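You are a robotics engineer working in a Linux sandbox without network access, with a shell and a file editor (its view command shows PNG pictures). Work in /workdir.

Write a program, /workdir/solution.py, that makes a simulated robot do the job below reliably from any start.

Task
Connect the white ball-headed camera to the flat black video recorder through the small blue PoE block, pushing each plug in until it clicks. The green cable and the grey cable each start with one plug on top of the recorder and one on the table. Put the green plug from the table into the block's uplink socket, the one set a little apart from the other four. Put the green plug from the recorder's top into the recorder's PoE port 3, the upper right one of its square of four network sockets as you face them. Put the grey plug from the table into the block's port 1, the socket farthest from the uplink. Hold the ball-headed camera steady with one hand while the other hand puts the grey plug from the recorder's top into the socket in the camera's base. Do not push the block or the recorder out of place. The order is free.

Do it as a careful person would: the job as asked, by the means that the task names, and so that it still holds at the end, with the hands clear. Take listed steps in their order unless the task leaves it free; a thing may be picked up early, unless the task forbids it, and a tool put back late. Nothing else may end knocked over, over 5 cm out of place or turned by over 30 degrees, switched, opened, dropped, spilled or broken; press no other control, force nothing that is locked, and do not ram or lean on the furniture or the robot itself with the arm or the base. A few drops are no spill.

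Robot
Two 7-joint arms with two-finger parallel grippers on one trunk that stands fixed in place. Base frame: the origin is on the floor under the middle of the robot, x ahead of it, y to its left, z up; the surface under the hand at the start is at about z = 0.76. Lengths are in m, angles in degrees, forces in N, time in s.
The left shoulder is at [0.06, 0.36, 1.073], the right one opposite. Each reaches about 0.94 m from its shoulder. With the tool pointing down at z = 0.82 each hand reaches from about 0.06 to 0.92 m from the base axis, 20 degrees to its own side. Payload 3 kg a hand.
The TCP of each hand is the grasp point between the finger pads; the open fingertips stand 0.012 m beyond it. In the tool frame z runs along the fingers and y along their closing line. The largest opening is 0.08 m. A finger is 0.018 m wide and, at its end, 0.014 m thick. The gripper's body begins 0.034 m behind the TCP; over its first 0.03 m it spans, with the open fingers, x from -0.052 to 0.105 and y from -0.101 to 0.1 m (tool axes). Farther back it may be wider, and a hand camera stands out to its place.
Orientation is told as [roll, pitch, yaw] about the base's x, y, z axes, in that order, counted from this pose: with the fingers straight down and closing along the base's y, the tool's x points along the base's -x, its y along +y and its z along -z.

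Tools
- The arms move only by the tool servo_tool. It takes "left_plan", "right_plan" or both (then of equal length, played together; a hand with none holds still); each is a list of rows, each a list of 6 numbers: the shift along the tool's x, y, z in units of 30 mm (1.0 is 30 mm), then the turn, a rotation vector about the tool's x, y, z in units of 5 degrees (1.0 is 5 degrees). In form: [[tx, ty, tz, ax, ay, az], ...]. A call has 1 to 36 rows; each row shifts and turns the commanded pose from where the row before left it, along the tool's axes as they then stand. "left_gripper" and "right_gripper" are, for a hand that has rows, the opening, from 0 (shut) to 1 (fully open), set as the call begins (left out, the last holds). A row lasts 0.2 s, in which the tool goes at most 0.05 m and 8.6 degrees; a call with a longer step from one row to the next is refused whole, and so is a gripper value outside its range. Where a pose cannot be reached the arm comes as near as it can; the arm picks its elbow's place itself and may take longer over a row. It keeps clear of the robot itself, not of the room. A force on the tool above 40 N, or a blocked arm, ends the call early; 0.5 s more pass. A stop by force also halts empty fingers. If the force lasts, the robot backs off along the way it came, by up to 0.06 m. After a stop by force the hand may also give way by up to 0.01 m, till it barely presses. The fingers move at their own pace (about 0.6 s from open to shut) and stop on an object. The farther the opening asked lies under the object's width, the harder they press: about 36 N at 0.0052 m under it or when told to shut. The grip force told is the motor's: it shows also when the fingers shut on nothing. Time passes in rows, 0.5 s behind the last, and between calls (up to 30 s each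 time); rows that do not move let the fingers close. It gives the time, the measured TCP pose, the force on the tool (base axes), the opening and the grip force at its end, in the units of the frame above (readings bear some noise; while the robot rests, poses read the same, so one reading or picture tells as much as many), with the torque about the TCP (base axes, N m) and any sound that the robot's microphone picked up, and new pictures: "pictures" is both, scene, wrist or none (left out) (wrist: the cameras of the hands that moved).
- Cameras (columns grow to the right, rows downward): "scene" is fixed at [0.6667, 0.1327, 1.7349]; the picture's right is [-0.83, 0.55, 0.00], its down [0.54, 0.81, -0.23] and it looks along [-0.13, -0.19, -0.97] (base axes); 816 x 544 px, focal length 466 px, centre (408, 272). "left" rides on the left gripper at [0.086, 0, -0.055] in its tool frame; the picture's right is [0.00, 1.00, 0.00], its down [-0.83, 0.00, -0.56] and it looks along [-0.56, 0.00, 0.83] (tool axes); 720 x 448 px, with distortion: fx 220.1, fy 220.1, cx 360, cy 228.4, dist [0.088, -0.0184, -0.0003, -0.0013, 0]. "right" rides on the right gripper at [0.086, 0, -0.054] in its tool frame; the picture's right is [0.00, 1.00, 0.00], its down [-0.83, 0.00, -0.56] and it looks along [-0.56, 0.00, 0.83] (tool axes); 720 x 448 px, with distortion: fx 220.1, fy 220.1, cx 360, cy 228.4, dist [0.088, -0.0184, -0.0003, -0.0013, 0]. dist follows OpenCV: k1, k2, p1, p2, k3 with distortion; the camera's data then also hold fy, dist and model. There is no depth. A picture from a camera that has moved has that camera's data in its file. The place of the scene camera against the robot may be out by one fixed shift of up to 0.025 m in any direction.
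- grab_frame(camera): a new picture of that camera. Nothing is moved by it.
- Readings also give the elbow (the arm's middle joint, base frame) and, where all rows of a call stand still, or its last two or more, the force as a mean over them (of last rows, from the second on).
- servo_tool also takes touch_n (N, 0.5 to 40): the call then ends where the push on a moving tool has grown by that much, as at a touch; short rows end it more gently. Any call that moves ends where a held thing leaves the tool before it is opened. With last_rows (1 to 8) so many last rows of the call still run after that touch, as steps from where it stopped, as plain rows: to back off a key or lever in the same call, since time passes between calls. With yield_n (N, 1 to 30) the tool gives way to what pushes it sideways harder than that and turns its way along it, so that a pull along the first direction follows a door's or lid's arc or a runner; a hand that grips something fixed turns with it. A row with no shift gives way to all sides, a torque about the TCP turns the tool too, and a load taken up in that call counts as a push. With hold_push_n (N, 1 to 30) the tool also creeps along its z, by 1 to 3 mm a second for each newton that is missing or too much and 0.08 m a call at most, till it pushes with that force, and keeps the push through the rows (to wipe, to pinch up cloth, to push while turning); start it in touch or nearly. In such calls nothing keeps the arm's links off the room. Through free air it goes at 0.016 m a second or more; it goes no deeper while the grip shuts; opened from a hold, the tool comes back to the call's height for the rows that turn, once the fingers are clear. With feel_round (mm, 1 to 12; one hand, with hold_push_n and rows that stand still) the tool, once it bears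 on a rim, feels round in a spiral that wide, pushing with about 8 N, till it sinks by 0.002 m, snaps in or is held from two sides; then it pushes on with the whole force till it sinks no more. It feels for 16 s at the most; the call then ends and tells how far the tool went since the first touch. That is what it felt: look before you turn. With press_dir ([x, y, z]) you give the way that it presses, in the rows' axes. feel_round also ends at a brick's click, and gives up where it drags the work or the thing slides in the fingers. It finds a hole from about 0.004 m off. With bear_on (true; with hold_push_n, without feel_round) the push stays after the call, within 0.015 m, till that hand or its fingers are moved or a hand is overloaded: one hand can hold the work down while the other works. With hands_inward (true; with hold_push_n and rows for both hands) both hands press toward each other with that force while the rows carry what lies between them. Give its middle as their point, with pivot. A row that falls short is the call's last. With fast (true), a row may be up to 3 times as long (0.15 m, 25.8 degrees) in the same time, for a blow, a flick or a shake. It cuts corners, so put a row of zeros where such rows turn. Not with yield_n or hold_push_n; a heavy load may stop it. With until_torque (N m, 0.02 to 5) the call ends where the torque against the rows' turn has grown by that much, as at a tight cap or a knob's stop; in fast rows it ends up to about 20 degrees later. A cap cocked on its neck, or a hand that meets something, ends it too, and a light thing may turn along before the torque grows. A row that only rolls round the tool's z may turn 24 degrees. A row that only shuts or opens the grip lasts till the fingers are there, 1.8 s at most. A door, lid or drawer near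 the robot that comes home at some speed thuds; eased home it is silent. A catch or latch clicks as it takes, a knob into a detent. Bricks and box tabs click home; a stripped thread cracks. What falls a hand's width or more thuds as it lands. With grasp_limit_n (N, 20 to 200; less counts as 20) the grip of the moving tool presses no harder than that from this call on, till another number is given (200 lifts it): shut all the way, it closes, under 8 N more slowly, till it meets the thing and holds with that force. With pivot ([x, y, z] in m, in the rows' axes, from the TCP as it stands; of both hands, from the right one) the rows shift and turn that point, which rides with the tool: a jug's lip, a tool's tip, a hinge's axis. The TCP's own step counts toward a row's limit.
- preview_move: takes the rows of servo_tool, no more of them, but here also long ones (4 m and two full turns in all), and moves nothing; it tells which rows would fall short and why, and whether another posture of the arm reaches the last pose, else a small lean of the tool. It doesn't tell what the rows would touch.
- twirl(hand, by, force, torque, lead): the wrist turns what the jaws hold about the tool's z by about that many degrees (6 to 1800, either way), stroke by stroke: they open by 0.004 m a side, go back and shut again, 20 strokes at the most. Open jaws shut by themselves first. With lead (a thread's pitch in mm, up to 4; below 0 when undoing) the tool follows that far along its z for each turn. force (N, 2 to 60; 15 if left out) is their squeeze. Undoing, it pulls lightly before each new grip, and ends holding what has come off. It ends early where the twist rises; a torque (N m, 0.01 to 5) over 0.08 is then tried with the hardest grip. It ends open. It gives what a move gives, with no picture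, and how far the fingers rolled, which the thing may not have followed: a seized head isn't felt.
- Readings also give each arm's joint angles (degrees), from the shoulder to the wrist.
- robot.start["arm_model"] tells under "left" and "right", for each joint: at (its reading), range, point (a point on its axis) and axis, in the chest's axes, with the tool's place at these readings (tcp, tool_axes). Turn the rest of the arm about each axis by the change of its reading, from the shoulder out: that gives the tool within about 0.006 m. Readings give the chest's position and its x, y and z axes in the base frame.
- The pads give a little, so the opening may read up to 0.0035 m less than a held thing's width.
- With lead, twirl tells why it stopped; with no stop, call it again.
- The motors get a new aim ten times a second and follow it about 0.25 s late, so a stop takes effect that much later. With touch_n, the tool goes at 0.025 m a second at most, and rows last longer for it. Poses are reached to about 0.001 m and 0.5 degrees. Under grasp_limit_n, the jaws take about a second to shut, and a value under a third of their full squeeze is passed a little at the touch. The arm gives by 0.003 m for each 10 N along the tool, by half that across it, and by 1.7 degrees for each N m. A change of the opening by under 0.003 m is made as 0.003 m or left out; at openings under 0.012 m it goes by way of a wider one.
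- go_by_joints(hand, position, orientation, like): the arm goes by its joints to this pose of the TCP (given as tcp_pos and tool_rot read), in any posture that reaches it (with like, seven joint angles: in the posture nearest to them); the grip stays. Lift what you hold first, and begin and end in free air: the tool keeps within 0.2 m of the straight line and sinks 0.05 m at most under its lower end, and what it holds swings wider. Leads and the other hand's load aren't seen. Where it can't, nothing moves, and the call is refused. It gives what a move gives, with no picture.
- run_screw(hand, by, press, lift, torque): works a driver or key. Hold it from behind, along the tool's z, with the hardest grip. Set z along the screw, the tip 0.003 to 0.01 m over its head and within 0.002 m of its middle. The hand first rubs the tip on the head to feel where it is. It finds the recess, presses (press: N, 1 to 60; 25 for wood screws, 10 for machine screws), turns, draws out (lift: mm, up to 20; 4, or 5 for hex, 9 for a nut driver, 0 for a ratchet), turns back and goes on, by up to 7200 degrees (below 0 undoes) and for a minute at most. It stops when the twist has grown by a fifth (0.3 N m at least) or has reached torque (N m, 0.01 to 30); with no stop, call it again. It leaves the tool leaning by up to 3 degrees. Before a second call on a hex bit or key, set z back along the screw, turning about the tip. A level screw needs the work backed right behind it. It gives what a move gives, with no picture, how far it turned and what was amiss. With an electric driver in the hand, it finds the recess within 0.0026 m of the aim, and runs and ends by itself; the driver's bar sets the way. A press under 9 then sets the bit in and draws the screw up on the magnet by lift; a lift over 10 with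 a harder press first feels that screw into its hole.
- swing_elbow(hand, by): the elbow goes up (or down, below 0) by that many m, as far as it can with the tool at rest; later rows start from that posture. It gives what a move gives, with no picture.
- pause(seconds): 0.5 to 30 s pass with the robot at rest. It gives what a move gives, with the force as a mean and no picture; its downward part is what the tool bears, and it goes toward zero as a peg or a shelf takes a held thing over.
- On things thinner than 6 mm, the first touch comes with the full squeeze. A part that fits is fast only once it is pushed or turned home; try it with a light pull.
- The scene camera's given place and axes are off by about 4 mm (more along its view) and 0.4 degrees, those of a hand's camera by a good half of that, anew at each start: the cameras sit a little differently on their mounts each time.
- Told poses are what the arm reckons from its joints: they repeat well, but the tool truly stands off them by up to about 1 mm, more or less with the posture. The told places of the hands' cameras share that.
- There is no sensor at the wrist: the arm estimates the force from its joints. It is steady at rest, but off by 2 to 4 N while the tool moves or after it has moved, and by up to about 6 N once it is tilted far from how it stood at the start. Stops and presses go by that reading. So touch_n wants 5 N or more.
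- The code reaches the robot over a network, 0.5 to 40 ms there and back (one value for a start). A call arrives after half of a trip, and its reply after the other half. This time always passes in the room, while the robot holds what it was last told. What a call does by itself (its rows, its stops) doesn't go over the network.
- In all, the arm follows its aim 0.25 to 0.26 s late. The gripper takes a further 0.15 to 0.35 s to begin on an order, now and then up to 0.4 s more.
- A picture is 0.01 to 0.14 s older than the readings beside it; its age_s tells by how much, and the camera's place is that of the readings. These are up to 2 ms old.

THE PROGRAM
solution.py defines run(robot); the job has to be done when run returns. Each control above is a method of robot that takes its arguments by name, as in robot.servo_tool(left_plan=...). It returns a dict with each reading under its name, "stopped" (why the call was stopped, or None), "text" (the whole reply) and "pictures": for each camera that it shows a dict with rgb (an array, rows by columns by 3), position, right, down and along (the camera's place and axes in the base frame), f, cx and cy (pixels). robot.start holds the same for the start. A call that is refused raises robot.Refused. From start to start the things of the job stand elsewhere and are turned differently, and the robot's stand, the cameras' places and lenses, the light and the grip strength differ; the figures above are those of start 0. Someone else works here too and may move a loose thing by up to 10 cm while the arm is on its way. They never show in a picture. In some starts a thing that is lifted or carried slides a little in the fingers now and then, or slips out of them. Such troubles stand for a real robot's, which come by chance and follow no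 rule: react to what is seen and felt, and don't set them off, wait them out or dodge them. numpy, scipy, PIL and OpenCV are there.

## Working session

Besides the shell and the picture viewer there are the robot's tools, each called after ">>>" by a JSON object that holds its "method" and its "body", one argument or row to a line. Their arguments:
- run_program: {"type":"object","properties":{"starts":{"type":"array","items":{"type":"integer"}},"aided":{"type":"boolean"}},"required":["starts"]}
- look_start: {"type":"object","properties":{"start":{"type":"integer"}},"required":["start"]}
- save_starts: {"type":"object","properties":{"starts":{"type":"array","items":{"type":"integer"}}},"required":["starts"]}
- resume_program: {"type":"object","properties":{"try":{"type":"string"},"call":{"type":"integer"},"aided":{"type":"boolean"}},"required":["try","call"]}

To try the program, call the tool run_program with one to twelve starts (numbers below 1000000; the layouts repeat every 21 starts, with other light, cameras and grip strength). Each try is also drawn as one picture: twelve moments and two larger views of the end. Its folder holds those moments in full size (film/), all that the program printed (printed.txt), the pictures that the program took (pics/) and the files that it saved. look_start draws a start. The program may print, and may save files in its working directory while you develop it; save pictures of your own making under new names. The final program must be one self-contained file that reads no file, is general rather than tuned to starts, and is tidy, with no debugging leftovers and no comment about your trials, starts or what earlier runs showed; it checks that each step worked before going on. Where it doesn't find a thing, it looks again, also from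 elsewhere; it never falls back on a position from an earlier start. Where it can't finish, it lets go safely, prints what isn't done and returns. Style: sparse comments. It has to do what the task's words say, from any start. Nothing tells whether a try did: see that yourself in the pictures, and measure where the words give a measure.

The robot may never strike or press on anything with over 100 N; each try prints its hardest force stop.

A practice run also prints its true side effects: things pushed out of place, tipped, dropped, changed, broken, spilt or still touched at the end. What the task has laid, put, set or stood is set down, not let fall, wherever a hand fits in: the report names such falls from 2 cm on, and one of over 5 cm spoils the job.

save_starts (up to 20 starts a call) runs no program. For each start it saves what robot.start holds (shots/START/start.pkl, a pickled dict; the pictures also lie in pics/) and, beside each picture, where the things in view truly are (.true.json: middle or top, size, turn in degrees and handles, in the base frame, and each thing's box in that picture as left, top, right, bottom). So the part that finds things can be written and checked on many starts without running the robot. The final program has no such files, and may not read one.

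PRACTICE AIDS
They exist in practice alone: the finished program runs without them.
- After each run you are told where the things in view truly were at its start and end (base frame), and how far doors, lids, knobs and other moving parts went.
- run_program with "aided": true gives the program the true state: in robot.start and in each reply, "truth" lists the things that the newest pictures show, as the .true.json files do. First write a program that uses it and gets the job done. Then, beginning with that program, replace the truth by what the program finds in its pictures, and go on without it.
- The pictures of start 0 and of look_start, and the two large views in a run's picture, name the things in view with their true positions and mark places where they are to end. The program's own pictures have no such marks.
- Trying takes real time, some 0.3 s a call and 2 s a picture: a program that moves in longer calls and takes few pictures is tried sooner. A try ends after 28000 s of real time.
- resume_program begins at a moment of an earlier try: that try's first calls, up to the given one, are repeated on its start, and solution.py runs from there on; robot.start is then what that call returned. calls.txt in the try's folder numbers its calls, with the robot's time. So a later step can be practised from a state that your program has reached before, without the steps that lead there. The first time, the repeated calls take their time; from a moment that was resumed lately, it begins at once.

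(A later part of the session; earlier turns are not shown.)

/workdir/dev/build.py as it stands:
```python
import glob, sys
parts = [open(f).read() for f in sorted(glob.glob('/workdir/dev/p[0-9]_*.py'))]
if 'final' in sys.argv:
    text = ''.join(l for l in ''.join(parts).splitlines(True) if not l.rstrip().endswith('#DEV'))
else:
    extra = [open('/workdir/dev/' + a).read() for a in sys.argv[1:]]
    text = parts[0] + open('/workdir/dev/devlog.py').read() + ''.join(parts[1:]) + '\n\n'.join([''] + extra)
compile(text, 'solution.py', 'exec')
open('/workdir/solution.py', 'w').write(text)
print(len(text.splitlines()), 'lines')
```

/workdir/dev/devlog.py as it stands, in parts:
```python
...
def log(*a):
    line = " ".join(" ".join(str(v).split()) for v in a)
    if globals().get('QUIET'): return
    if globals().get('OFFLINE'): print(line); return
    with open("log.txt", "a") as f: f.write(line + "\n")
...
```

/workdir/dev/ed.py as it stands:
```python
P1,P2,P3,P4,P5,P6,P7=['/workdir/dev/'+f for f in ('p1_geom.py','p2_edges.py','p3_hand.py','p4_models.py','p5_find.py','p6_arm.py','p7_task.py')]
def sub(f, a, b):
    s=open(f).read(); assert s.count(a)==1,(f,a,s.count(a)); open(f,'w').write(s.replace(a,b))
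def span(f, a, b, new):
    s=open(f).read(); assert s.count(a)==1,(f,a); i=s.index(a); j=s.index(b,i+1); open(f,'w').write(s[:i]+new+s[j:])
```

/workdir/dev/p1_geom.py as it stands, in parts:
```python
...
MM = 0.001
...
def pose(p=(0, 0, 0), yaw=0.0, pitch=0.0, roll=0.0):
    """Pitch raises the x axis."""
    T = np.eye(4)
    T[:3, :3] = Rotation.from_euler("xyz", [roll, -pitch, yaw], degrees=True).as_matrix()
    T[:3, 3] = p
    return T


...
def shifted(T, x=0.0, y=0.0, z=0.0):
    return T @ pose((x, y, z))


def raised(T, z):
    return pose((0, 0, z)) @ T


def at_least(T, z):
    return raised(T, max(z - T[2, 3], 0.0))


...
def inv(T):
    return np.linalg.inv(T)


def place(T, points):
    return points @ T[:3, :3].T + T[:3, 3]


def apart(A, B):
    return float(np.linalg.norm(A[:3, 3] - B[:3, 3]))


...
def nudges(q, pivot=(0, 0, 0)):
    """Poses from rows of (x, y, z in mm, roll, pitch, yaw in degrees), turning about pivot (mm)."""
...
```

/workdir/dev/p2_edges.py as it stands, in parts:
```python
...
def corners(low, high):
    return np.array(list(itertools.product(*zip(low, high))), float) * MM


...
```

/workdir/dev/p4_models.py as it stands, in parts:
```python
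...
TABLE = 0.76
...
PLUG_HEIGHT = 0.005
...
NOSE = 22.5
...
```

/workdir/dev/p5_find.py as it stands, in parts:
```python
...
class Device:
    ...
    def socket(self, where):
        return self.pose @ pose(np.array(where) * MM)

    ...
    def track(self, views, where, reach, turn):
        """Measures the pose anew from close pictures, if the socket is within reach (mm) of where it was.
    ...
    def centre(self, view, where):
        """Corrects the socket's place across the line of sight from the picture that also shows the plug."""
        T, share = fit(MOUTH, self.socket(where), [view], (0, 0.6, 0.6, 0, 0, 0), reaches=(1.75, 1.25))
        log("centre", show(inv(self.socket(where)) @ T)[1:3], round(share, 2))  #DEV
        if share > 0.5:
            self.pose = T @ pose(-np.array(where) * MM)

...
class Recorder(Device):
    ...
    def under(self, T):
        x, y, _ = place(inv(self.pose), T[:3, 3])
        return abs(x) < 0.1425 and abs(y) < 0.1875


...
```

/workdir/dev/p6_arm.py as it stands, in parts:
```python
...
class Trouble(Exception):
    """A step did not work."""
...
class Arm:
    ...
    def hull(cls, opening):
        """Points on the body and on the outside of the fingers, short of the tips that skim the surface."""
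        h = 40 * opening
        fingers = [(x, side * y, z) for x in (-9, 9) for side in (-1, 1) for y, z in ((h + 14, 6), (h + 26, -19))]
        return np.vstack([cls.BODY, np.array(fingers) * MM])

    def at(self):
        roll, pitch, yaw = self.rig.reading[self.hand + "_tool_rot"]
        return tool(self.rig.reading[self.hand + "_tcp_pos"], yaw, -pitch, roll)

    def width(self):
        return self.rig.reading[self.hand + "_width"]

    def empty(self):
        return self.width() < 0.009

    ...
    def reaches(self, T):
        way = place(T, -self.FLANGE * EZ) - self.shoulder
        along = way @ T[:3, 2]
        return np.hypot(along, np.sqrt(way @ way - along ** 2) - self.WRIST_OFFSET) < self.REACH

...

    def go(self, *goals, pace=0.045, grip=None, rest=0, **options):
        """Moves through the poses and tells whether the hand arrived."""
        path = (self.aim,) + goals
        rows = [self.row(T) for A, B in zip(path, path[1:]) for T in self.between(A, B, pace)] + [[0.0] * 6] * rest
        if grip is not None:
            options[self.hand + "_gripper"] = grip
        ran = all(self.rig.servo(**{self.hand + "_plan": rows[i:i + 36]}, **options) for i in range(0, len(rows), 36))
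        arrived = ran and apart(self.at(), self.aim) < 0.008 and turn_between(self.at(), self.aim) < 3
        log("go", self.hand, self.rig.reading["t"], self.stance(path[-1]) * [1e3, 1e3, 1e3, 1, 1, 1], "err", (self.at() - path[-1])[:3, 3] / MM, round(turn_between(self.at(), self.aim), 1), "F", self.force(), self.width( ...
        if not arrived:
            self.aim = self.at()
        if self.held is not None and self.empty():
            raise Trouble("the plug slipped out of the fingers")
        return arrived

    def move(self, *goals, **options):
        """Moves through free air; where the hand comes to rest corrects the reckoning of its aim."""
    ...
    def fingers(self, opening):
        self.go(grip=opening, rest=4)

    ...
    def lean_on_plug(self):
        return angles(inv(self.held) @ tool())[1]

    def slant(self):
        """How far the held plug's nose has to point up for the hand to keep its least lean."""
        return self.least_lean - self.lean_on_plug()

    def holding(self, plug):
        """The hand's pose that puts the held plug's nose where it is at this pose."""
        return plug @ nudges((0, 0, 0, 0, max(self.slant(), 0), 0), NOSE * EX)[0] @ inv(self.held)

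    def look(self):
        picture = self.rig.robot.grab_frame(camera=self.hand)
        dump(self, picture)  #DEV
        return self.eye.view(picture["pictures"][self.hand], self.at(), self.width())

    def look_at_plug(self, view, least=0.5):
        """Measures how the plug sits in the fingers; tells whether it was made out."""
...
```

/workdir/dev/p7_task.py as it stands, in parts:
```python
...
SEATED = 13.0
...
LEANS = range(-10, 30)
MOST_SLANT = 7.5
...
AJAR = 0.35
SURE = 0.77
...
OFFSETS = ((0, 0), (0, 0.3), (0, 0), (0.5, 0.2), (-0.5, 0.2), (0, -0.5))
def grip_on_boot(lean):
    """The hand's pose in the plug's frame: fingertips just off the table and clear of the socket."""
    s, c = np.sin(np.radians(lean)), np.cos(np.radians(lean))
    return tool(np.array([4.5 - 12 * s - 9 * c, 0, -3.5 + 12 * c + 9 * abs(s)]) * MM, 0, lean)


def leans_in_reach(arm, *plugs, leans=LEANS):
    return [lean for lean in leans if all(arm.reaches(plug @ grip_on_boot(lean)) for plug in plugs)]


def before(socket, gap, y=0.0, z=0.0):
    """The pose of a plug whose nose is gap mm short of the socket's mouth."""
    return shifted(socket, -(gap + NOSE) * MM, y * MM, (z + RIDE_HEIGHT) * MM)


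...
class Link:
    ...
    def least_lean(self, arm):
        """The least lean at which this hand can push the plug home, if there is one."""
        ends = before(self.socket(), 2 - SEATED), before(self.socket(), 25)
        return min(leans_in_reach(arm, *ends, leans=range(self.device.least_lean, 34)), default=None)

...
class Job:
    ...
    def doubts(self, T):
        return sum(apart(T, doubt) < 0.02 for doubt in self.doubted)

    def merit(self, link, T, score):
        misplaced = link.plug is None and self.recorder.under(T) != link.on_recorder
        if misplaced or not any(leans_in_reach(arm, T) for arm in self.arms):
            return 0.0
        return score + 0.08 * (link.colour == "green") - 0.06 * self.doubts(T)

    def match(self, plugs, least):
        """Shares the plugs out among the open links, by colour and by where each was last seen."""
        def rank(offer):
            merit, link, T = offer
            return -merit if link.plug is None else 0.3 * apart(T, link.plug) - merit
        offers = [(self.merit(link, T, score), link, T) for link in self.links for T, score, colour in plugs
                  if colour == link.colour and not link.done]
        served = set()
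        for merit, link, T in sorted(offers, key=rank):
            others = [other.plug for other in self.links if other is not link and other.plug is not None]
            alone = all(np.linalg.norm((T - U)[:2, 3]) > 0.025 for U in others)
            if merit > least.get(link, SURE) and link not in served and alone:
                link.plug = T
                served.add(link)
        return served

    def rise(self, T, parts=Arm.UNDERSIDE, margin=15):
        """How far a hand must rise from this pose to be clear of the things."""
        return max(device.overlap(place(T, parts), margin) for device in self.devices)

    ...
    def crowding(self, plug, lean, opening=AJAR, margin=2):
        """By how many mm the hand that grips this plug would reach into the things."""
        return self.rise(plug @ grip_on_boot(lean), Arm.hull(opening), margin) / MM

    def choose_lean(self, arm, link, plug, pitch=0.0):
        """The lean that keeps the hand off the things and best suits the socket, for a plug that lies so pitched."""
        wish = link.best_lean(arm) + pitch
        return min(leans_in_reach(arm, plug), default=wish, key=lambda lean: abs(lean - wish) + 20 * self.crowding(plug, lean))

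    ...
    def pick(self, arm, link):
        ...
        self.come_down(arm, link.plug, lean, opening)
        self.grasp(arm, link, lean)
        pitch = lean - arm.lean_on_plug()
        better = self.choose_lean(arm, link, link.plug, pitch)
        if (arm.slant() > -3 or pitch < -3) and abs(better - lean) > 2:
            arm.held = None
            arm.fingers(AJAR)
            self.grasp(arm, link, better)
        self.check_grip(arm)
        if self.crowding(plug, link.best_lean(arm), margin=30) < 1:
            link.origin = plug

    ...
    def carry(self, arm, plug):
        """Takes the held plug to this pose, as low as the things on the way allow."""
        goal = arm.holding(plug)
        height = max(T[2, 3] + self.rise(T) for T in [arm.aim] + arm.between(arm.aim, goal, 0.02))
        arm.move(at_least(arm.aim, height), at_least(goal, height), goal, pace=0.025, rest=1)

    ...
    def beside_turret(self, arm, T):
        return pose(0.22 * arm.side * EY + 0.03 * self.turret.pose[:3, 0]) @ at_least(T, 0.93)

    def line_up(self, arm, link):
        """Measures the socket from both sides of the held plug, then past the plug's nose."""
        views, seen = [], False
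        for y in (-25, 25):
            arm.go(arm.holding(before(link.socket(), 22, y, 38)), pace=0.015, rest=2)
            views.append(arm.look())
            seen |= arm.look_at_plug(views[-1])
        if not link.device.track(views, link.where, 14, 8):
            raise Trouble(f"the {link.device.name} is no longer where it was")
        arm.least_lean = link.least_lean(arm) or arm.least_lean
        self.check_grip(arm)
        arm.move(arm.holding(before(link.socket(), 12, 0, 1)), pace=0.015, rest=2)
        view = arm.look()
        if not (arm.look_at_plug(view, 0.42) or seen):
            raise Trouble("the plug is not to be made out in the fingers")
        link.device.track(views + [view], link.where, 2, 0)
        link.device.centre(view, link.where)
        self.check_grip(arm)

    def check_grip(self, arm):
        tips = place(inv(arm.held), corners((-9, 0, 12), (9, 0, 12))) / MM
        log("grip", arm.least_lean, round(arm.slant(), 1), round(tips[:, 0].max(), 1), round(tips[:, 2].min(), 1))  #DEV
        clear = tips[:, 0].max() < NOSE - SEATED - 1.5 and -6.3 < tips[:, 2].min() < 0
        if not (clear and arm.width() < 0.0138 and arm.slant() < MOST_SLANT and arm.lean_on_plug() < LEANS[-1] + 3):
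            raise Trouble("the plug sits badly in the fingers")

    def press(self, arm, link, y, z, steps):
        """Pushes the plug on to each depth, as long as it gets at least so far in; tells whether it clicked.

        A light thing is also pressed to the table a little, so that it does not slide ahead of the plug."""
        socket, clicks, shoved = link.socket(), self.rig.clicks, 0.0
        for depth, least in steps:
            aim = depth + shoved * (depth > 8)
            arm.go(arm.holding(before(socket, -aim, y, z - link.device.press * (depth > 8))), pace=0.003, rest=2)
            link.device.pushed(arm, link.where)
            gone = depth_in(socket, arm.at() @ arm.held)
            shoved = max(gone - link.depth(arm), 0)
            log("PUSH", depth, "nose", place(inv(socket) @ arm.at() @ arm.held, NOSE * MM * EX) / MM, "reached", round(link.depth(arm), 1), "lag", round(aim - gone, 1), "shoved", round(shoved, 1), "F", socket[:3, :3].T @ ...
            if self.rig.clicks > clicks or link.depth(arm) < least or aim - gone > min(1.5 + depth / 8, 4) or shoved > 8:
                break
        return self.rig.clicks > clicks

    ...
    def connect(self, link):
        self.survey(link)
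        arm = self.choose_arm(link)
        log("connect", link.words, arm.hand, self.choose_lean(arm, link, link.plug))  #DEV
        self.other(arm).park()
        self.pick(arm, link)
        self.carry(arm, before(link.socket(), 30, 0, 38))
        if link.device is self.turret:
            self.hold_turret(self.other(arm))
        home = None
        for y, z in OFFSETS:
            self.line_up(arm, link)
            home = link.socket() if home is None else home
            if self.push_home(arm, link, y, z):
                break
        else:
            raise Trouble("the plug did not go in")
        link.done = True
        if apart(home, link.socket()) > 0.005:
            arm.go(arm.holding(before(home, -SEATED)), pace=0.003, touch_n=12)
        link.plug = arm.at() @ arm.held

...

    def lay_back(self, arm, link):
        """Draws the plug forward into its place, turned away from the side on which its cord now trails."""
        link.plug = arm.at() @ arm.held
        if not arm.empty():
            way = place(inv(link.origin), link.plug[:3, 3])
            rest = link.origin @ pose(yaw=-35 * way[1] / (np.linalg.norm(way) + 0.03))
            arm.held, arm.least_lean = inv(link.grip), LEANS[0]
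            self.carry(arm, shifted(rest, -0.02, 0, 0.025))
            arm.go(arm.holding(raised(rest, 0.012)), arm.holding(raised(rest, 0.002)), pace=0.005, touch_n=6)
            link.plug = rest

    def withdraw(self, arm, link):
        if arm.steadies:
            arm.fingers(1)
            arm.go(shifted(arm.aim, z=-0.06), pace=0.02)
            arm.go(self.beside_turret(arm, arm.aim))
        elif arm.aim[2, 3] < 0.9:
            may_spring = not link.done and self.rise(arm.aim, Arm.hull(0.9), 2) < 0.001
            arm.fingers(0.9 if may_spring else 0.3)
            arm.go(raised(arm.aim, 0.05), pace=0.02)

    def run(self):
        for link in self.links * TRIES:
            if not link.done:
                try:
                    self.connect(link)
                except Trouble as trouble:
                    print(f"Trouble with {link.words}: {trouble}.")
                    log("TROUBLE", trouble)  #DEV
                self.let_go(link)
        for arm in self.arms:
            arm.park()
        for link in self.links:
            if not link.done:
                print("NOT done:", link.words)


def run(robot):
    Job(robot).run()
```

```bash
cd /workdir; python3 - <<'E'
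exec(open('/workdir/dev/ed.py').read())
span(P7,'    def merit(self, link, T, score):','    def rise(self','''    def merit(self, link, T, score):
        if not any(leans_in_reach(arm, T) for arm in self.arms):
            return 0.0
        score += 0.08 * (link.colour == "green") - 0.06 * self.doubts(T)
        if link.plug is None:
            return score * (self.recorder.under(T) == link.on_recorder)
        route = [link.plug] if link.origin is None else [link.plug, link.origin, link.socket()]
        return score - 0.3 * min(apart(T, U) for U in route)

    def match(self, plugs, least):
        """Shares the plugs out among the open links, by colour and by where each has been."""
        offers = [(self.merit(link, T, score), link, T) for link in self.links for T, score, colour in plugs
                  if colour == link.colour and not link.done]
        taken = {link: link.plug for link in self.links if link.done}
        for merit, link, T in sorted(offers, key=lambda offer: -offer[0]):
            alone = all(np.linalg.norm((T - U)[:2, 3]) > 0.025 for U in taken.values())
            if merit > least.get(link, SURE) and link not in taken and alone:
                link.plug = taken[link] = T
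        return taken

''')
span(P7,'    def lay_back(self, arm, link):','    def run(self):','''    def lay_back(self, arm, link):
        link.plug = arm.at() @ arm.held
        if not arm.empty():
            arm.held, arm.least_lean = inv(link.grip), LEANS[0]
            self.carry(arm, raised(link.origin, 0.025))
            arm.go(arm.holding(raised(link.origin, 0.002)), pace=0.004, touch_n=6)
            link.plug = link.origin

    def withdraw(self, arm, link):
        """A loose plug may spring round on its cord, so the hand leaves it wide open and away from the cord."""
        if arm.steadies:
            arm.fingers(1)
            arm.go(shifted(arm.aim, z=-0.06), pace=0.02)
            arm.go(self.beside_turret(arm, arm.aim))
        elif arm.aim[2, 3] < 0.9:
            ahead = raised(pose(0.035 * link.plug[:3, 0]) @ arm.aim, 0.025)
            wide = not link.done and arm.reaches(ahead) and max(self.rise(T, Arm.hull(0.9), 2) for T in (arm.aim, ahead)) < 0.001
            arm.fingers(0.9 if wide else 0.3)
            arm.go(ahead if wide else arm.aim, raised(ahead if wide else arm.aim, 0.05), pace=0.02)

''')
span(P7,'    def line_up(self, arm, link):','    def press(self, arm, link','''    def line_up(self, arm, link):
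        """Measures the socket from both sides of the held plug, then past its nose; tells whether the grip will do."""
        views, seen = [], False
        for y in (-25, 25):
            arm.go(arm.holding(before(link.socket(), 22, y, 38)), pace=0.015, rest=2)
            views.append(arm.look())
            seen |= arm.look_at_plug(views[-1])
        if not link.device.track(views, link.where, 14, 8):
            raise Trouble(f"the {link.device.name} is no longer where it was")
        arm.least_lean = link.least_lean(arm) or arm.least_lean
        if not self.grip_will_do(arm, link):
            return False
        arm.move(arm.holding(before(link.socket(), 12, 0, 1)), pace=0.015, rest=2)
        view = arm.look()
        seen |= arm.look_at_plug(view, 0.42)
        link.device.track(views + [view], link.where, 2, 0)
        link.device.centre(view, link.where)
        return seen and self.grip_will_do(arm, link)

    def grip_will_do(self, arm, link):
        """Whether the fingers hold enough of the boot and can push the plug home, clear of socket and table."""
        tips = corners((-9, 0, 12), (9, 0, 12))
        x, _, z = place(inv(arm.held), tips).T / MM
        lowest = place(arm.holding(before(link.socket(), 0)), tips)[:, 2].min()
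        log("grip", arm.least_lean, round(arm.slant(), 1), round(x.max(), 1), round(z.min(), 1), round((lowest - TABLE) / MM, 1))  #DEV
        clear = x.max() < NOSE - SEATED - 1.5 and -8 < z.min() < 0 and lowest > TABLE + MM
        return clear and arm.width() < 0.0138 and arm.slant() < MOST_SLANT and arm.lean_on_plug() < LEANS[-1] + 3

    def straighten(self, arm, link):
        """Presses the plug flat on the table in front of the socket, which turns it back in the fingers."""
        spot = before(link.socket(), 35)
        spot[2, 3] = TABLE + PLUG_HEIGHT
        lean = self.choose_lean(arm, link, spot, 4)
        flat = spot @ grip_on_boot(lean)
        log("STRAIGHTEN", round(arm.lean_on_plug(), 1), lean, round(self.crowding(spot, lean), 1))  #DEV
        if self.crowding(spot, lean) > 1:
            raise Trouble("there is no room to straighten the plug")
        arm.move(pose(-0.015 * spot[:3, 0]) @ arm.aim, at_least(flat, arm.aim[2, 3]), raised(flat, 0.014), pace=0.012)
        arm.go(raised(flat, -0.006), pace=0.003, touch_n=20)
        arm.held = arm.held @ nudges((0, 0, 0, 0, arm.lean_on_plug() - lean, 0), Arm.GRIP_POINT)[0]
        arm.go(raised(flat, 0.012), pace=0.01, rest=2)
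        arm.look_at_plug(arm.look())

''')
sub(P7,'''        self.check_grip(arm)
        if self.crowding(plug''','''        if not self.grip_will_do(arm, link):
            raise Trouble("the plug sits badly in the fingers")
        if self.crowding(plug''')
sub(P7,'''        for y, z in OFFSETS:
            self.line_up(arm, link)
''','''        for y, z in OFFSETS:
            for _ in range(3):
                if self.line_up(arm, link):
                    break
                self.straighten(arm, link)
            else:
                raise Trouble("the plug sits badly in the fingers")
''')
E
cat > dev/x9.py <<'E'
_pick = Job.pick
_once = set()
def _slid(self, arm, link):
    _pick(self, arm, link)
    if link not in _once:
        _once.add(link)
        P = arm.aim @ arm.held
        goal = raised(P @ nudges((0, 0, 0, 0, -20, 0), Arm.GRIP_POINT)[0] @ inv(arm.held), 0.0015)
        if arm.reaches(goal):
            held, arm.held = arm.held, None
            arm.fingers(AJAR); arm.move(goal, pace=0.005, rest=1); arm.fingers(0)
            arm.held = held
Job.pick = _slid
E
python3 dev/build.py x9.py; cat dev/rs.py
```

```text
1281 lines
import sys,glob,re
for d in sorted(sum([glob.glob(f'/workdir/runs/{a}*') for a in sys.argv[1:]],[])):
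    s=int(d.split('start')[1]); out=[]; t=0; push=None
    try: L=open(d+'/log.txt').read().splitlines()
    except FileNotFoundError: continue
    for l in L+['end']:
        w=l.split()
        if w[0]=='go': t=w[2]
        if w[0]=='PUSH':
            push=(w[1],w[w.index('shoved')+1],w[-1])
            if w[-1]!='0': out.append(f'ok@{w[1]}'+(f'/sh{push[1]}' if float(push[1])>0 else '')); push=None
        elif push and w[0] in('track','connect','TROUBLE','end','find'):
            out.append(f'miss@{push[0]}'); push=None
        if w[0] in('EASE','PULL'): out.append(w[0].lower()+':'+'/'.join(w[1:]))
        if w[0]=='connect': out.append('| '+{'uplink':'U','1':'P1','3':'P3','camera':'T'}[w[-3]]+' '+w[-2][0]+w[-1])
        if w[0]=='TROUBLE': out.append(f'!!({t}s '+' '.join(w[1:])+')')
        if 'SHORT' in w: out.append(f'short({t})')
    print(d.split('/')[-1],f'L{s%21}',t,' '.join(out))
```

>>> {"method": "run_program", "body": {
  "starts": [113,120],
  "aided": true
}}

```text
start 113: the program ran to its end; ended at 299 s after 173 calls; force stops 0; side effects: none; picture: runs/035_start113/film.png
truly, at the start (base frame, m): second green network plug middle [0.72, 0.13, 0.765], turned -90.0 degrees; poe block uplink port middle [0.843, 0.159, 0.774], turned -90.0 degrees; first green network plug middle [0.692, -0.356, 0.813], turned -55.0 degrees; second grey network plug middle [0.69, 0.24, 0.765], turned -90.0 degrees; first poe block port middle [0.843, 0.249, 0.774], turned -90.0 degrees; turret camera middle [0.625, -0.01, 0.776], turned -163.0 degrees; first grey network plug middle [0.67, -0.23, 0.812], turned -90.0 degrees; turret camera network port middle [0.612, 0.033, 0.771], turned -163.0 degrees; recorder poe adapter lead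 middle [0.541, 0.317, 0.765]; camera adapter lead middle [0.582, 0.327, 0.771]; recorder poe power plug middle [0.5, 0.36, 0.765], turned 180.0 degrees; recorder poe adapter middle [0.58, 0.474, 0.809], turned -90.0 degrees; camera power plug middle [0.67, 0.34, 0.765], turned 180.0 degrees; second grey network plug latch middle [0.704, 0.24, 0.77], turned to -0.0 degrees (shut 0.0, open 8.0); first left outlet switch middle [0.536, 0.49, 0.801], turned to 12.0 degrees (shut -12.0, open 12.0); grey network cable middle [0.556, -0.192, 0.769]
truly, at the end (base frame, m): second green network plug middle [0.825, 0.158, 0.773], turned -91.0 degrees; poe block uplink port middle [0.843, 0.158, 0.774], turned -91.0 degrees; first green network plug middle [0.61, -0.304, 0.79], turned -55.0 degrees; third poe port middle [0.625, -0.294, 0.791], turned -55.0 degrees; second grey network plug middle [0.826, 0.248, 0.773], turned -91.0 degrees; turret camera middle [0.625, -0.011, 0.776], turned -162.0 degrees; first grey network plug middle [0.606, 0.048, 0.77], turned -162.0 degrees; turret camera network port middle [0.611, 0.032, 0.771], turned -162.0 degrees; first left outlet switch middle [0.536, 0.49, 0.801], turned to 12.0 degrees (shut -12.0, open 12.0); recorder poe adapter middle [0.58, 0.474, 0.809], turned -90.0 degrees; recorder poe power plug middle [0.5, 0.36, 0.765], turned 180.0 degrees; recorder poe adapter lead middle [0.541, 0.317, 0.765]; camera adapter lead middle [0.582, 0.327, 0.771]; second left outlet switch middle [0.676, 0.49, 0.801], turned to 12.0 degrees (shut -12.0, open 12.0); camera power plug middle [0.67, 0.34, 0.765], turned 180.0 degrees; camera adapter middle [0.72, 0.478, 0.805], turned -90.0 degrees
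truly, parts that move: second grey network plug latch turns from 0 (shut) to 8 (open) degrees: -0 at the start, -0 to 0.9 on the way, -0 at the end; first left outlet switch turns from -12 (shut) to 12 (open) degrees: 12 at the start, 12 to 12 on the way, 12 at the end; second green network plug latch turns from 0 (shut) to 8 (open) degrees: -0 at the start, -0 to 2.1 on the way, -0 at the end; turret camera head turns from 0 (shut) to 60 (open) degrees: -0 at the start, -1.1 to -0 on the way, -1 at the end; first blue network plug latch turns from 0 (shut) to 8 (open) degrees: -0 at the start, -0 to -0 on the way, -0 at the end; first grey network plug latch turns from 0 (shut) to 8 (open) degrees: -0 at the start, -0 to -0 on the way, -0 at the end; first green network plug latch turns from 0 (shut) to 8 (open) degrees: -0 at the start, -0 to -0 on the way, -0 at the end; second blue network plug latch turns from 0 (shut) to 8 (open) degrees: -0 at the start, -0 to -0 on the way, -0 at the end

start 120: the program ran to its end; ended at 348 s after 197 calls; force stops 0; side effects: none; picture: runs/035_start120/film.png
truly, at the start (base frame, m): second green network plug middle [0.77, 0.28, 0.765], turned -90.0 degrees; poe block uplink port middle [0.893, 0.309, 0.774], turned -90.0 degrees; first green network plug middle [0.742, -0.206, 0.813], turned -55.0 degrees; third poe port middle [0.675, -0.144, 0.791], turned -55.0 degrees; second grey network plug middle [0.74, 0.39, 0.765], turned -90.0 degrees; first poe block port middle [0.893, 0.399, 0.774], turned -90.0 degrees; turret camera middle [0.66, 0.12, 0.776], turned -90.0 degrees; first grey network plug middle [0.72, -0.08, 0.812], turned -90.0 degrees; turret camera network port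 middle [0.616, 0.12, 0.771], turned -90.0 degrees; first grey network plug latch middle [0.734, -0.08, 0.816], turned to -0.0 degrees (shut 0.0, open 8.0); first green network plug latch middle [0.752, -0.198, 0.818], turned to -0.0 degrees (shut 0.0, open 8.0); turret camera head middle [0.667, 0.12, 0.817], turned to -0.0 degrees (shut 0.0, open 60.0); recorder poe adapter lead middle [0.591, 0.468, 0.765]; camera adapter lead middle [0.64, 0.473, 0.771]; recorder poe power plug middle [0.55, 0.51, 0.765], turned 180.0 degrees; grey network cable middle [0.67, 0.1, 0.768]
truly, at the end (base frame, m): second green network plug middle [0.878, 0.308, 0.773], turned -90.0 degrees; first green network plug middle [0.661, -0.154, 0.79], turned -55.0 degrees; third poe port middle [0.675, -0.144, 0.791], turned -55.0 degrees; second grey network plug middle [0.878, 0.398, 0.773], turned -90.0 degrees; turret camera middle [0.66, 0.12, 0.776], turned -90.0 degrees; first grey network plug middle [0.598, 0.12, 0.77], turned -90.0 degrees; turret camera network port middle [0.616, 0.12, 0.771], turned -90.0 degrees; recorder poe power plug middle [0.55, 0.51, 0.765], turned 180.0 degrees; recorder poe adapter lead middle [0.591, 0.468, 0.765]; camera adapter lead middle [0.639, 0.473, 0.771]; first left outlet switch middle [0.586, 0.64, 0.801], turned to 12.0 degrees (shut -12.0, open 12.0); recorder poe adapter middle [0.63, 0.624, 0.809], turned -90.0 degrees; camera lead splitter middle [0.405, -0.66, 0.765], turned -90.0 degrees; camera power lead middle [0.398, -0.681, 0.766]; camera network lead middle [0.37, -0.68, 0.771]; camera power plug middle [0.72, 0.49, 0.765], turned 180.0 degrees
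truly, parts that move: first grey network plug latch turns from 0 (shut) to 8 (open) degrees: -0 at the start, -0 to 3.3 on the way, -0 at the end; first green network plug latch turns from 0 (shut) to 8 (open) degrees: -0 at the start, -0 to -0 on the way, -0 at the end; turret camera head turns from 0 (shut) to 60 (open) degrees: -0 at the start, -0 to -0 on the way, 0 at the end; second green network plug latch turns from 0 (shut) to 8 (open) degrees: -0 at the start, -0 to -0 on the way, -0 at the end; second grey network plug latch turns from 0 (shut) to 8 (open) degrees: -0 at the start, -0 to -0 on the way, -0 at the end; first blue network plug latch turns from 0 (shut) to 8 (open) degrees: -0 at the start, -0 to -0 on the way, -0 at the end; second blue network plug latch turns from 0 (shut) to 8 (open) degrees: -0 at the start, -0 to -0 on the way, -0 at the end; first left outlet switch turns from -12 (shut) to 12 (open) degrees: 12 at the start, 12 to 12 on the way, 12 at the end
```

```bash
cd /workdir; python3 dev/rs.py 035 | cut -c1-500; for s in 113 120; do grep -B1 -A7 STRAIGHTEN runs/035_start$s/log.txt | cut -c1-170 | head -42; done
```

```text
035_start113 L8 299.1 | U l14 short(41.8) short(45.3) miss@8 ok@15/sh3.0 | P1 l14 ease:10.8/0 pull:13.6 miss@17 | P3 r14 ok@14 | T l21 ok@14
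035_start120 L15 348.2 | U l14 short(41.8) short(43.1) ok@14/sh2.3 | P1 l14 ok@14/sh1.5 | P3 r14 short(181.7) short(183.1) miss@8 miss@4 ok@14 | T r20 short(295.0) short(296.4) ok@15
grip 4 9.9 4.4 -0.2 8.3
STRAIGHTEN -5.9 18 0.0
go left 39.1 [767.57 159.01 789.69 -0.2 18.02 -0.06] err [0.53 0.59 0.41] 0.3 F [-0.1 2.6 1.2] 0.0123 29.7    
go left 41.8 [767.57 159.01 769.69 -0.2 18.02 -0.06] err [ 2.83 -0.01 7.51] 0.2 F [ 2.6 2.3 10.4] 0.0123 29.9   SHORT 
go left 43.1 [767.57 159.01 787.69 -0.2 18.02 -0.06] err [-2.37 -0.11 -7.29] 0.3 F [-0.2 1.9 -0.4] 0.0123 29.4    
PIC 7 left [('second green plug', [774, 159, 770], 0, 100), ('poe block uplink port', [843, 159, 774], 0, 90)]
held [-0.2 0.01 1.46 -0.01 10.11 0. ] nose [-0.54 0.01 5.4 ] 0.79 1.0
go left 45.3 [781.88 133.96 822.55 -0.21 7.91 -0.05] err [-2.48 0.64 -8.05] 0.3 F [0.2 0.9 0.9] 0.0123 29.8   SHORT 
PIC 8 left [('second green plug', [786, 135, 803], 0, 90), ('poe block uplink port', [843, 159, 774], 0, 90), ('first blue plug', [825, 100, 765], 180, 90)]
--
grip 4 13.5 4.7 -0.3 24.1
STRAIGHTEN -9.5 18 0.0
go right 190.4 [ 564.74 -336.69 789.7 35.58 17.96 0.01] err [0.36 0.49 1.7 ] 0.3 F [2.1 1.8 5.9] 0.0123 30.0    
go right 193.1 [ 564.74 -336.69 769.7 35.58 17.96 0.01] err [2.56 1.09 7.3 ] 0.3 F [ 3.1 5.2 15.9] 0.0123 30.4    
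go right 194.7 [ 564.74 -336.69 787.7 35.58 17.96 0.01] err [ 0.16 -0.31 -0.1 ] 0.3 F [1.2 1.5 0.3] 0.0123 29.9    
PIC 41 right [('first green plug', [571, -333, 777], 35, 97), ('third poe port', [625, -294, 791], 35, 90)]
held [-0.12 -0.09 1.28 -0.02 7.97 0. ] nose [-0.34 -0.09 4.4 ] 0.69 1.0
go right 197.2 [ 590.73 -348.74 839.89 35.64 9.99 -0.06] err [-0.03 -0.36 0.01] 0.2 F [-0.9 2.7 0.3] 0.0123 30.2    
PIC 42 right [('first green plug', [595, -346, 828], 35, 89), ('third poe port', [625, -294, 791], 35, 90)]
grip 5 10.8 4.4 -1.6 5.7
STRAIGHTEN -5.8 18 -0.0
go left 39.1 [818.33 308.04 789.69 -0.38 18. 0.01] err [ 0.67 -0.14 0.41] 0.3 F [-0.8 3. 1.1] 0.0122 31.6    
go left 41.8 [818.33 308.04 769.69 -0.38 18. 0.01] err [ 2.57 -0.14 8.01] 0.2 F [ 1.2 1.6 12.7] 0.0122 32.6   SHORT 
go left 43.1 [818.33 308.04 787.69 -0.38 18. 0.01] err [-2.03 0.26 -7.99] 0.3 F [ 0.8 2.2 -1.2] 0.0122 31.9   SHORT 
PIC 7 left [('second green plug', [825, 309, 771], 0, 105), ('poe block uplink port', [893, 309, 774], 0, 90), ('first blue plug', [875, 250, 765], 180, 90)]
held [-0.19 0.08 1.24 0. 15.06 -0. ] nose [-0.96 0.08 7.09] 0.83 1.0
go left 45.4 [833.53 283.04 820.22 -0.44 5. 0.08] err [-0.63 -0.24 -0.02] 0.2 F [0.9 0.8 1.3] 0.0122 32.3    
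PIC 8 left [('second green plug', [839, 284, 810], 0, 92), ('poe block uplink port', [893, 309, 774], 0, 90), ('first blue plug', [875, 250, 765], 180, 90)]
--
grip 5 9.1 4.6 -0.6 7.3
STRAIGHTEN -4.1 18 0.0
go left 110.4 [820.45 397.03 789.69 0.23 18.01 0.06] err [-0.15 -0.13 0.31] 0.3 F [-1. 1.3 -0.9] 0.0122 32.0    
go left 113.1 [820.45 397.03 769.69 0.23 18.01 0.06] err [ 2.25 -0.03 7.51] 0.3 F [-1.5 0. 11.3] 0.0122 31.9    
go left 114.7 [820.45 397.03 787.69 0.23 18.01 0.06] err [ 0.05 -0.23 -0.39] 0.2 F [-1.6 1.1 -0.5] 0.0122 31.9    
PIC 21 left [('second grey plug', [829, 398, 778], 0, 102), ('first poe block port', [894, 398, 774], 0, 90)]
held [-0.17 -0.23 1.14 -0.04 11.79 0.01] nose [-0.64 -0.25 5.73] 0.76 0.87
go left 116.8 [835.67 372.06 821.83 0.46 6.22 -0.03] err [-0.77 -0.16 -0.43] 0.3 F [-1. 1.9 -0.5] 0.0122 32.0    
PIC 22 left [('second grey plug', [841, 373, 811], 0, 90), ('first poe block port', [894, 398, 774], 0, 90)]
--
grip 4 12.8 4.6 -1.8 23.2
STRAIGHTEN -8.8 18 0.0
go right 179.0 [ 615.64 -186.3 789.7 35.26 17.98 0.04] err [0.06 0.4 0.5 ] 0.3 F [-0.6 0. -1.4] 0.0125 32.2    
go right 181.7 [ 615.64 -186.3 769.7 35.26 17.98 0.04] err [2.06 2.1 8.7 ] 0.5 F [ 2. 1. 16.1] 0.0125 31.5   SHORT 
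go right 183.1 [ 615.64 -186.3 787.7 35.26 17.98 0.04] err [-2.14 -1.2 -8.5 ] 0.5 F [ 1.4 0.1 -0.3] 0.0125 31.8   SHORT 
PIC 34 right [('first green plug', [619, -184, 770], 35, 104), ('third poe port', [675, -144, 791], 35, 90)]
held [-0.12 0.29 0.99 -0. 15.14 0. ] nose [-0.9 0.29 6.86] 0.75 0.81
go right 185.9 [ 643.03 -197.8 839.15 35.44 3.98 0.21] err [-0.13 -1.3 -0.35] 0.3 F [-0.3 -0.7 -1.3] 0.0125 32.3    
PIC 35 right [('first green plug', [646, -197, 828], 36, 91), ('third poe port', [675, -144, 791], 35, 90)]
--
grip 15 13.6 4.8 -0.9 0.5
STRAIGHTEN 1.4 24 0.0
go right 292.3 [541.47 119.48 790.14 0.22 23.91 -0.06] err [ 0.33 -0.08 0.66] 0.1 F [-0.1 -1.3 -0.6] 0.0122 32.2    
go right 295.0 [541.47 119.48 770.14 0.22 23.91 -0.06] err [1.53 1.32 8.96] 0.2 F [ 2.5 -2.1 14.8] 0.0123 32.1   SHORT 
go right 296.4 [541.47 119.48 788.14 0.22 23.91 -0.06] err [-1.17 -0.68 -7.94] 0.2 F [ 2.5 0.5 -0.4] 0.0122 31.9   SHORT 
PIC 51 right [('first grey plug', [549, 119, 771], 1, 108), ('camera port', [616, 120, 771], 0, 90)]
held [-0.18 0.04 1.19 0.06 18.59 -0.02] nose [-1.35 0.06 8.36] 0.81 0.94
go right 298.5 [556.42 94.62 814.37 0.25 14.91 -0.24] err [-0.12 -0.32 -0.47] 0.4 F [ 0.1 -1.1 -1.2] 0.0122 32.6    
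PIC 52 right [('first grey plug', [563, 94, 804], 1, 99), ('camera port', [616, 120, 771], 0, 90)]
--
grip 15 9.6 4.8 -1.5 2.3
STRAIGHTEN 5.4 24 0.0
```

```bash
cd /workdir; python3 - <<'E'
exec(open('/workdir/dev/ed.py').read())
sub(P6,"pace=0.045, grip=None, rest=0, **options):","pace=0.045, grip=None, rest=0, give=0.008, **options):")
sub(P6,"apart(self.at(), self.aim) < 0.008 and","apart(self.at(), self.aim) < give and")
sub(P7,"arm.go(raised(flat, -0.006), pace=0.003, touch_n=20)","arm.go(raised(flat, -0.014), pace=0.003, rest=2, give=0.025)")
sub(P7,"        arm.go(raised(flat, 0.012), pace=0.01, rest=2)\n","        arm.go(raised(flat, 0.015), pace=0.01, rest=2)\n")
E
python3 dev/build.py x9.py; sed -i "s/        if 'SHORT' in w/        if w[0]=='STRAIGHTEN': out.append('str:'+w[1])\n        if 'SHORT' in w/" dev/rs.py
```

```text
1281 lines
```

>>> {"method": "run_program", "body": {
  "starts": [127,120],
  "aided": true
}}

```text
start 127: the program ran to its end; ended at 607 s after 306 calls; force stops 0; side effects: none; picture: runs/036_start127/film.png
truly, at the start (base frame, m): second green network plug middle [0.72, 0.13, 0.765], turned -90.0 degrees; poe block uplink port middle [0.843, 0.159, 0.774], turned -90.0 degrees; first green network plug middle [0.692, -0.356, 0.813], turned -55.0 degrees; third poe port middle [0.625, -0.294, 0.791], turned -55.0 degrees; second grey network plug middle [0.69, 0.24, 0.765], turned -90.0 degrees; first poe block port middle [0.843, 0.249, 0.774], turned -90.0 degrees; turret camera middle [0.604, -0.022, 0.776], turned 85.0 degrees; first grey network plug middle [0.67, -0.23, 0.812], turned -90.0 degrees; first grey network plug latch middle [0.683, -0.23, 0.817], turned to -0.0 degrees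 (shut 0.0, open 8.0); grey network cable middle [0.593, -0.192, 0.78]; first green network plug latch middle [0.702, -0.348, 0.819], turned to -0.0 degrees (shut 0.0, open 8.0); turret camera head middle [0.597, -0.021, 0.817], turned to -0.0 degrees (shut 0.0, open 60.0); camera adapter lead middle [0.588, 0.32, 0.771]; recorder poe adapter lead middle [0.541, 0.318, 0.765]; green network cable middle [0.762, -0.18, 0.789]; second grey network plug latch middle [0.704, 0.24, 0.77], turned to -0.0 degrees (shut 0.0, open 8.0)
truly, at the end (base frame, m): second green network plug middle [0.83, 0.158, 0.773], turned -88.0 degrees; poe block uplink port middle [0.847, 0.158, 0.774], turned -88.0 degrees; first green network plug middle [0.623, -0.285, 0.79], turned -58.0 degrees; third poe port middle [0.638, -0.276, 0.791], turned -58.0 degrees; second grey network plug middle [0.827, 0.248, 0.773], turned -88.0 degrees; first poe block port middle [0.844, 0.248, 0.774], turned -88.0 degrees; turret camera middle [0.604, -0.022, 0.776], turned 84.0 degrees; first grey network plug middle [0.666, -0.028, 0.77], turned 84.0 degrees; recorder poe adapter middle [0.58, 0.474, 0.809], turned -90.0 degrees; recorder poe power plug middle [0.5, 0.36, 0.765], turned 180.0 degrees; recorder poe adapter lead middle [0.541, 0.318, 0.765]; camera adapter lead middle [0.588, 0.32, 0.771]; second left outlet switch middle [0.676, 0.49, 0.801], turned to 12.0 degrees (shut -12.0, open 12.0); camera power plug middle [0.67, 0.34, 0.765], turned 180.0 degrees; camera adapter middle [0.72, 0.478, 0.805], turned -90.0 degrees; alarm input terminal block middle [0.745, -0.481, 0.791], turned -58.0 degrees
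truly, parts that move: first grey network plug latch turns from 0 (shut) to 8 (open) degrees: -0 at the start, -0 to -0 on the way, -0 at the end; first green network plug latch turns from 0 (shut) to 8 (open) degrees: -0 at the start, -0 to -0 on the way, -0 at the end; turret camera head turns from 0 (shut) to 60 (open) degrees: -0 at the start, -0.5 to 0.7 on the way, 0.5 at the end; second grey network plug latch turns from 0 (shut) to 8 (open) degrees: -0 at the start, -0 to -0 on the way, -0 at the end; second green network plug latch turns from 0 (shut) to 8 (open) degrees: -0 at the start, -0 to -0 on the way, -0 at the end; first blue network plug latch turns from 0 (shut) to 8 (open) degrees: -0 at the start, -0 to -0 on the way, -0 at the end; second blue network plug latch turns from 0 (shut) to 8 (open) degrees: -0 at the start, -0 to -0 on the way, -0 at the end; second left outlet switch turns from -12 (shut) to 12 (open) degrees: 12 at the start, 12 to 12 on the way, 12 at the end
Trouble with the green plug from the recorder in its port 3: the plug slipped out of the fingers.
Trouble with the grey plug from the recorder in the camera: the plug sits badly in the fingers.
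Trouble with the green plug from the recorder in its port 3: the plug sits badly in the fingers.
Trouble with the grey plug from the recorder in the camera: the plug was hemmed in and had to be drawn out by its cord.

start 120: the program ran to its end; ended at 314 s after 167 calls; force stops 0; side effects: none; picture: runs/036_start120/film.png
truly, at the start (base frame, m): second green network plug middle [0.77, 0.28, 0.765], turned -90.0 degrees; poe block uplink port middle [0.893, 0.309, 0.774], turned -90.0 degrees; first green network plug middle [0.742, -0.206, 0.813], turned -55.0 degrees; third poe port middle [0.675, -0.144, 0.791], turned -55.0 degrees; second grey network plug middle [0.74, 0.39, 0.765], turned -90.0 degrees; first poe block port middle [0.893, 0.399, 0.774], turned -90.0 degrees; turret camera middle [0.66, 0.12, 0.776], turned -90.0 degrees; first grey network plug middle [0.72, -0.08, 0.812], turned -90.0 degrees; turret camera network port middle [0.616, 0.12, 0.771], turned -90.0 degrees; first grey network plug latch middle [0.734, -0.08, 0.816], turned to -0.0 degrees (shut 0.0, open 8.0); first green network plug latch middle [0.752, -0.198, 0.818], turned to -0.0 degrees (shut 0.0, open 8.0); turret camera head middle [0.667, 0.12, 0.817], turned to -0.0 degrees (shut 0.0, open 60.0); recorder poe adapter lead middle [0.591, 0.468, 0.765]; camera adapter lead middle [0.64, 0.473, 0.771]; recorder poe power plug middle [0.55, 0.51, 0.765], turned 180.0 degrees; grey network cable middle [0.67, 0.1, 0.768]
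truly, at the end (base frame, m): second green network plug middle [0.878, 0.308, 0.773], turned -89.0 degrees; first green network plug middle [0.661, -0.154, 0.79], turned -55.0 degrees; third poe port middle [0.675, -0.144, 0.791], turned -55.0 degrees; second grey network plug middle [0.877, 0.398, 0.773], turned -89.0 degrees; turret camera middle [0.66, 0.12, 0.776], turned -90.0 degrees; first grey network plug middle [0.598, 0.12, 0.77], turned -90.0 degrees; turret camera network port middle [0.616, 0.12, 0.771], turned -90.0 degrees; recorder poe power plug middle [0.55, 0.51, 0.765], turned 180.0 degrees; recorder poe adapter lead middle [0.591, 0.468, 0.765]; camera adapter lead middle [0.638, 0.473, 0.771]; first left outlet switch middle [0.586, 0.64, 0.801], turned to 12.0 degrees (shut -12.0, open 12.0); recorder poe adapter middle [0.63, 0.624, 0.809], turned -90.0 degrees; camera lead splitter middle [0.405, -0.66, 0.765], turned -90.0 degrees; camera power lead middle [0.398, -0.681, 0.766]; camera network lead middle [0.37, -0.68, 0.771]; camera power plug middle [0.72, 0.49, 0.765], turned 180.0 degrees
truly, parts that move: first grey network plug latch turns from 0 (shut) to 8 (open) degrees: -0 at the start, -0 to -0 on the way, -0 at the end; first green network plug latch turns from 0 (shut) to 8 (open) degrees: -0 at the start, -0 to -0 on the way, -0 at the end; turret camera head turns from 0 (shut) to 60 (open) degrees: -0 at the start, -0.1 to -0 on the way, -0.1 at the end; second green network plug latch turns from 0 (shut) to 8 (open) degrees: -0 at the start, -0 to 2.6 on the way, -0 at the end; second grey network plug latch turns from 0 (shut) to 8 (open) degrees: -0 at the start, -0 to -0 on the way, -0 at the end; first blue network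 plug latch turns from 0 (shut) to 8 (open) degrees: -0 at the start, -0 to -0 on the way, -0 at the end; second blue network plug latch turns from 0 (shut) to 8 (open) degrees: -0 at the start, -0 to -0 on the way, -0 at the end; first left outlet switch turns from -12 (shut) to 12 (open) degrees: 12 at the start, 12 to 12 on the way, 12 at the end
```

```bash
cd /workdir; python3 dev/rs.py 036 | cut -c1-500; for s in 127 120; do grep -A5 STRAIGHTEN runs/036_start$s/log.txt | awk 'NR%7==1||NR%7==3||NR%7==5||NR%7==6' | cut -c1-130 | head -42; done
```

```text
036_start120 L15 313.5 | U l14 str:-5.4 ok@14/sh1.5 | P1 l14 str:-4.1 ok@14/sh0.3 | P3 r14 str:-9.0 ok@14 | T r20 str:1.4 ok@14
036_start127 L1 607.2 | U l14 str:-6.1 miss@4 ok@14/sh1.4 | P1 l14 str:-4.9 ok@14/sh0.3 | P3 r14 str:-9.2 miss@14 !!(219.1s the plug slipped out of the fingers) | T r20 str:-0.3 str:4.6 str:4.2 !!(323.1s the plug sits badly in the fingers) short(343.5) | P3 r14 !!(378.5s the plug sits badly in the fingers) | T r-10 !!(439.9s the plug was hemmed in and had to be drawn out by its cord) | P3 r14 str:29.0 ok@14 | T r20 ok@14
STRAIGHTEN -6.1 18 0.0
go left 43.5 [770.1 158.97 761.69 0.22 18. 0.07] err [ 3.5 -0.67 14.41] 0.8 F [ 0.3 1.2 23.7] 0.0126 33.1    
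PIC 7 left [('second green plug', [777, 159, 780], 0, 94), ('poe block uplink port', [843, 159, 774], 0, 90), ('first blue plug', 
held [-0.05 -0.04 0.71 -0.01 5.13 0. ] nose [-0.14 -0.05 2.72] 0.68 0.93
STRAIGHTEN -4.9 18 0.0
go left 126.6 [771.02 246.31 761.69 1.84 18.02 0.05] err [ 3.78 -0.41 14.11] 0.8 F [-0.7 0.1 24.8] 0.0126 32.5    
PIC 24 left [('second grey plug', [778, 246, 780], 2, 94), ('first poe block port', [844, 248, 774], 2, 90)]
held [-0.09 -0.14 1.01 -0.03 5.34 0. ] nose [-0.18 -0.15 3.1 ] 0.67 1.0
STRAIGHTEN -9.2 18 -0.0
go right 198.5 [ 565.42 -336.84 761.69 34.86 18.04 0.1 ] err [ 2.98 1.84 12.91] 0.7 F [-0.3 4.2 31.8] 0.0126 33.1    
PIC 37 right [('first green plug', [572, -331, 781], 35, 92), ('third poe port', [625, -294, 791], 35, 90)]
held [-0.04 -0.02 1.33 -0. 2.27 0. ] nose [-0.06 -0.02 2.22] 0.79 1.0
STRAIGHTEN -0.3 5 -0.0
go right 293.7 [720.39 -32.74 760.25 174.87 4.86 0.03] err [ 0.81 0.64 15.25] 0.3 F [-9.9 -5.5 28.5] 0.0122 33.3    
PIC 49 right [('first grey plug', [715, -32, 778], 175, 90), ('camera port', [648, -26, 771], 175, 90)]
held [-0.04 0.06 1.21 0.01 1.04 -0. ] nose [-0.05 0.06 1.61] 0.79 0.87
STRAIGHTEN 4.6 4 -0.0
go right 307.1 [720.56 -32.81 760.11 174.91 3.88 0.04] err [ 1.44 0.51 15.19] 0.3 F [-7.1 -6. 28.8] 0.0122 33.0    
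PIC 52 right [('first grey plug', [715, -31, 778], 175, 90), ('camera port', [648, -26, 771], 175, 90)]
held [-0. 0.01 0.18 -0.02 -0.12 0. ] nose [-0. 0.01 0.13] 0.82 0.8
STRAIGHTEN 4.2 0 -0.0
go right 321.1 [719.87 -35.51 759.51 173.77 -0.14 0. ] err [ 1.33 0.71 15.49] 0.1 F [-3.5 -4. 19.8] 0.0122 33.0    
PIC 55 right [('first grey plug', [716, -34, 782], 174, 89), ('camera port', [648, -26, 771], 174, 90)]
held [ 0.01 0.04 0.41 -0.01 -1.18 -0. ] nose [ 0.01 0.04 -0.06] 0.83 0.86
STRAIGHTEN 29.0 18 -0.0
go right 495.5 [ 575.23 -315.55 761.68 31.84 18.07 0.05] err [ 2.37 1.65 12.92] 0.6 F [ 4.8 -2.5 30.9] 0.0126 33.3    
PIC 72 right [('first green plug', [579, -312, 784], 32, 102), ('third poe port', [638, -276, 791], 32, 90)]
held [-1.07 -0.09 4.76 -0.04 12.75 0.01] nose [-1.63 -0.11 9.73] 0.68 1.0
STRAIGHTEN -5.4 18 -0.0
go left 43.2 [819.03 307.85 761.7 -0.1 17.94 0.01] err [ 3.47 -0.25 13.4 ] 0.9 F [-0.4 2.5 18.7] 0.0125 32.3    
PIC 7 left [('second green plug', [827, 309, 781], 0, 95), ('poe block uplink port', [893, 309, 774], 0, 90), ('first blue plug', 
held [-0.05 0.07 0.73 0.01 4.91 -0. ] nose [-0.14 0.07 2.65] 0.77 1.0
STRAIGHTEN -4.1 18 -0.0
go left 114.4 [820.29 396.41 761.7 0.64 17.97 0.02] err [ 3.11 -0.11 12.9 ] 0.7 F [-0.3 2.3 19.8] 0.0125 31.7    
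PIC 20 left [('second grey plug', [829, 398, 781], 1, 95), ('first poe block port', [893, 399, 774], 1, 90)]
held [-0.07 0.01 0.86 0. 4.84 -0. ] nose [-0.15 0.02 2.76] 0.8 1.0
STRAIGHTEN -9.0 18 0.0
go right 183.9 [ 615.38 -186.66 761.69 35.33 18.06 0.06] err [ 2.92 2.16 13.01] 0.3 F [-1.2 2.5 23.7] 0.0126 32.2    
PIC 33 right [('first green plug', [621, -182, 782], 35, 96), ('third poe port', [675, -144, 791], 35, 90)]
held [-0.14 -0.07 1.5 0.02 6.74 -0. ] nose [-0.29 -0.06 4.14] 0.79 0.94
STRAIGHTEN 1.4 24 0.0
go right 272.9 [540.52 120.26 762.15 0.16 23.85 -0.03] err [ 2.78 1.44 12.85] 0.5 F [ 3.8 -2.5 22.3] 0.0125 32.2    
PIC 44 right [('first grey plug', [550, 120, 781], 0, 95), ('camera port', [615, 120, 771], 0, 90)]
held [-0.04 0.14 0.6 0.05 5.2 -0. ] nose [-0.13 0.16 2.64] 0.71 0.93
```

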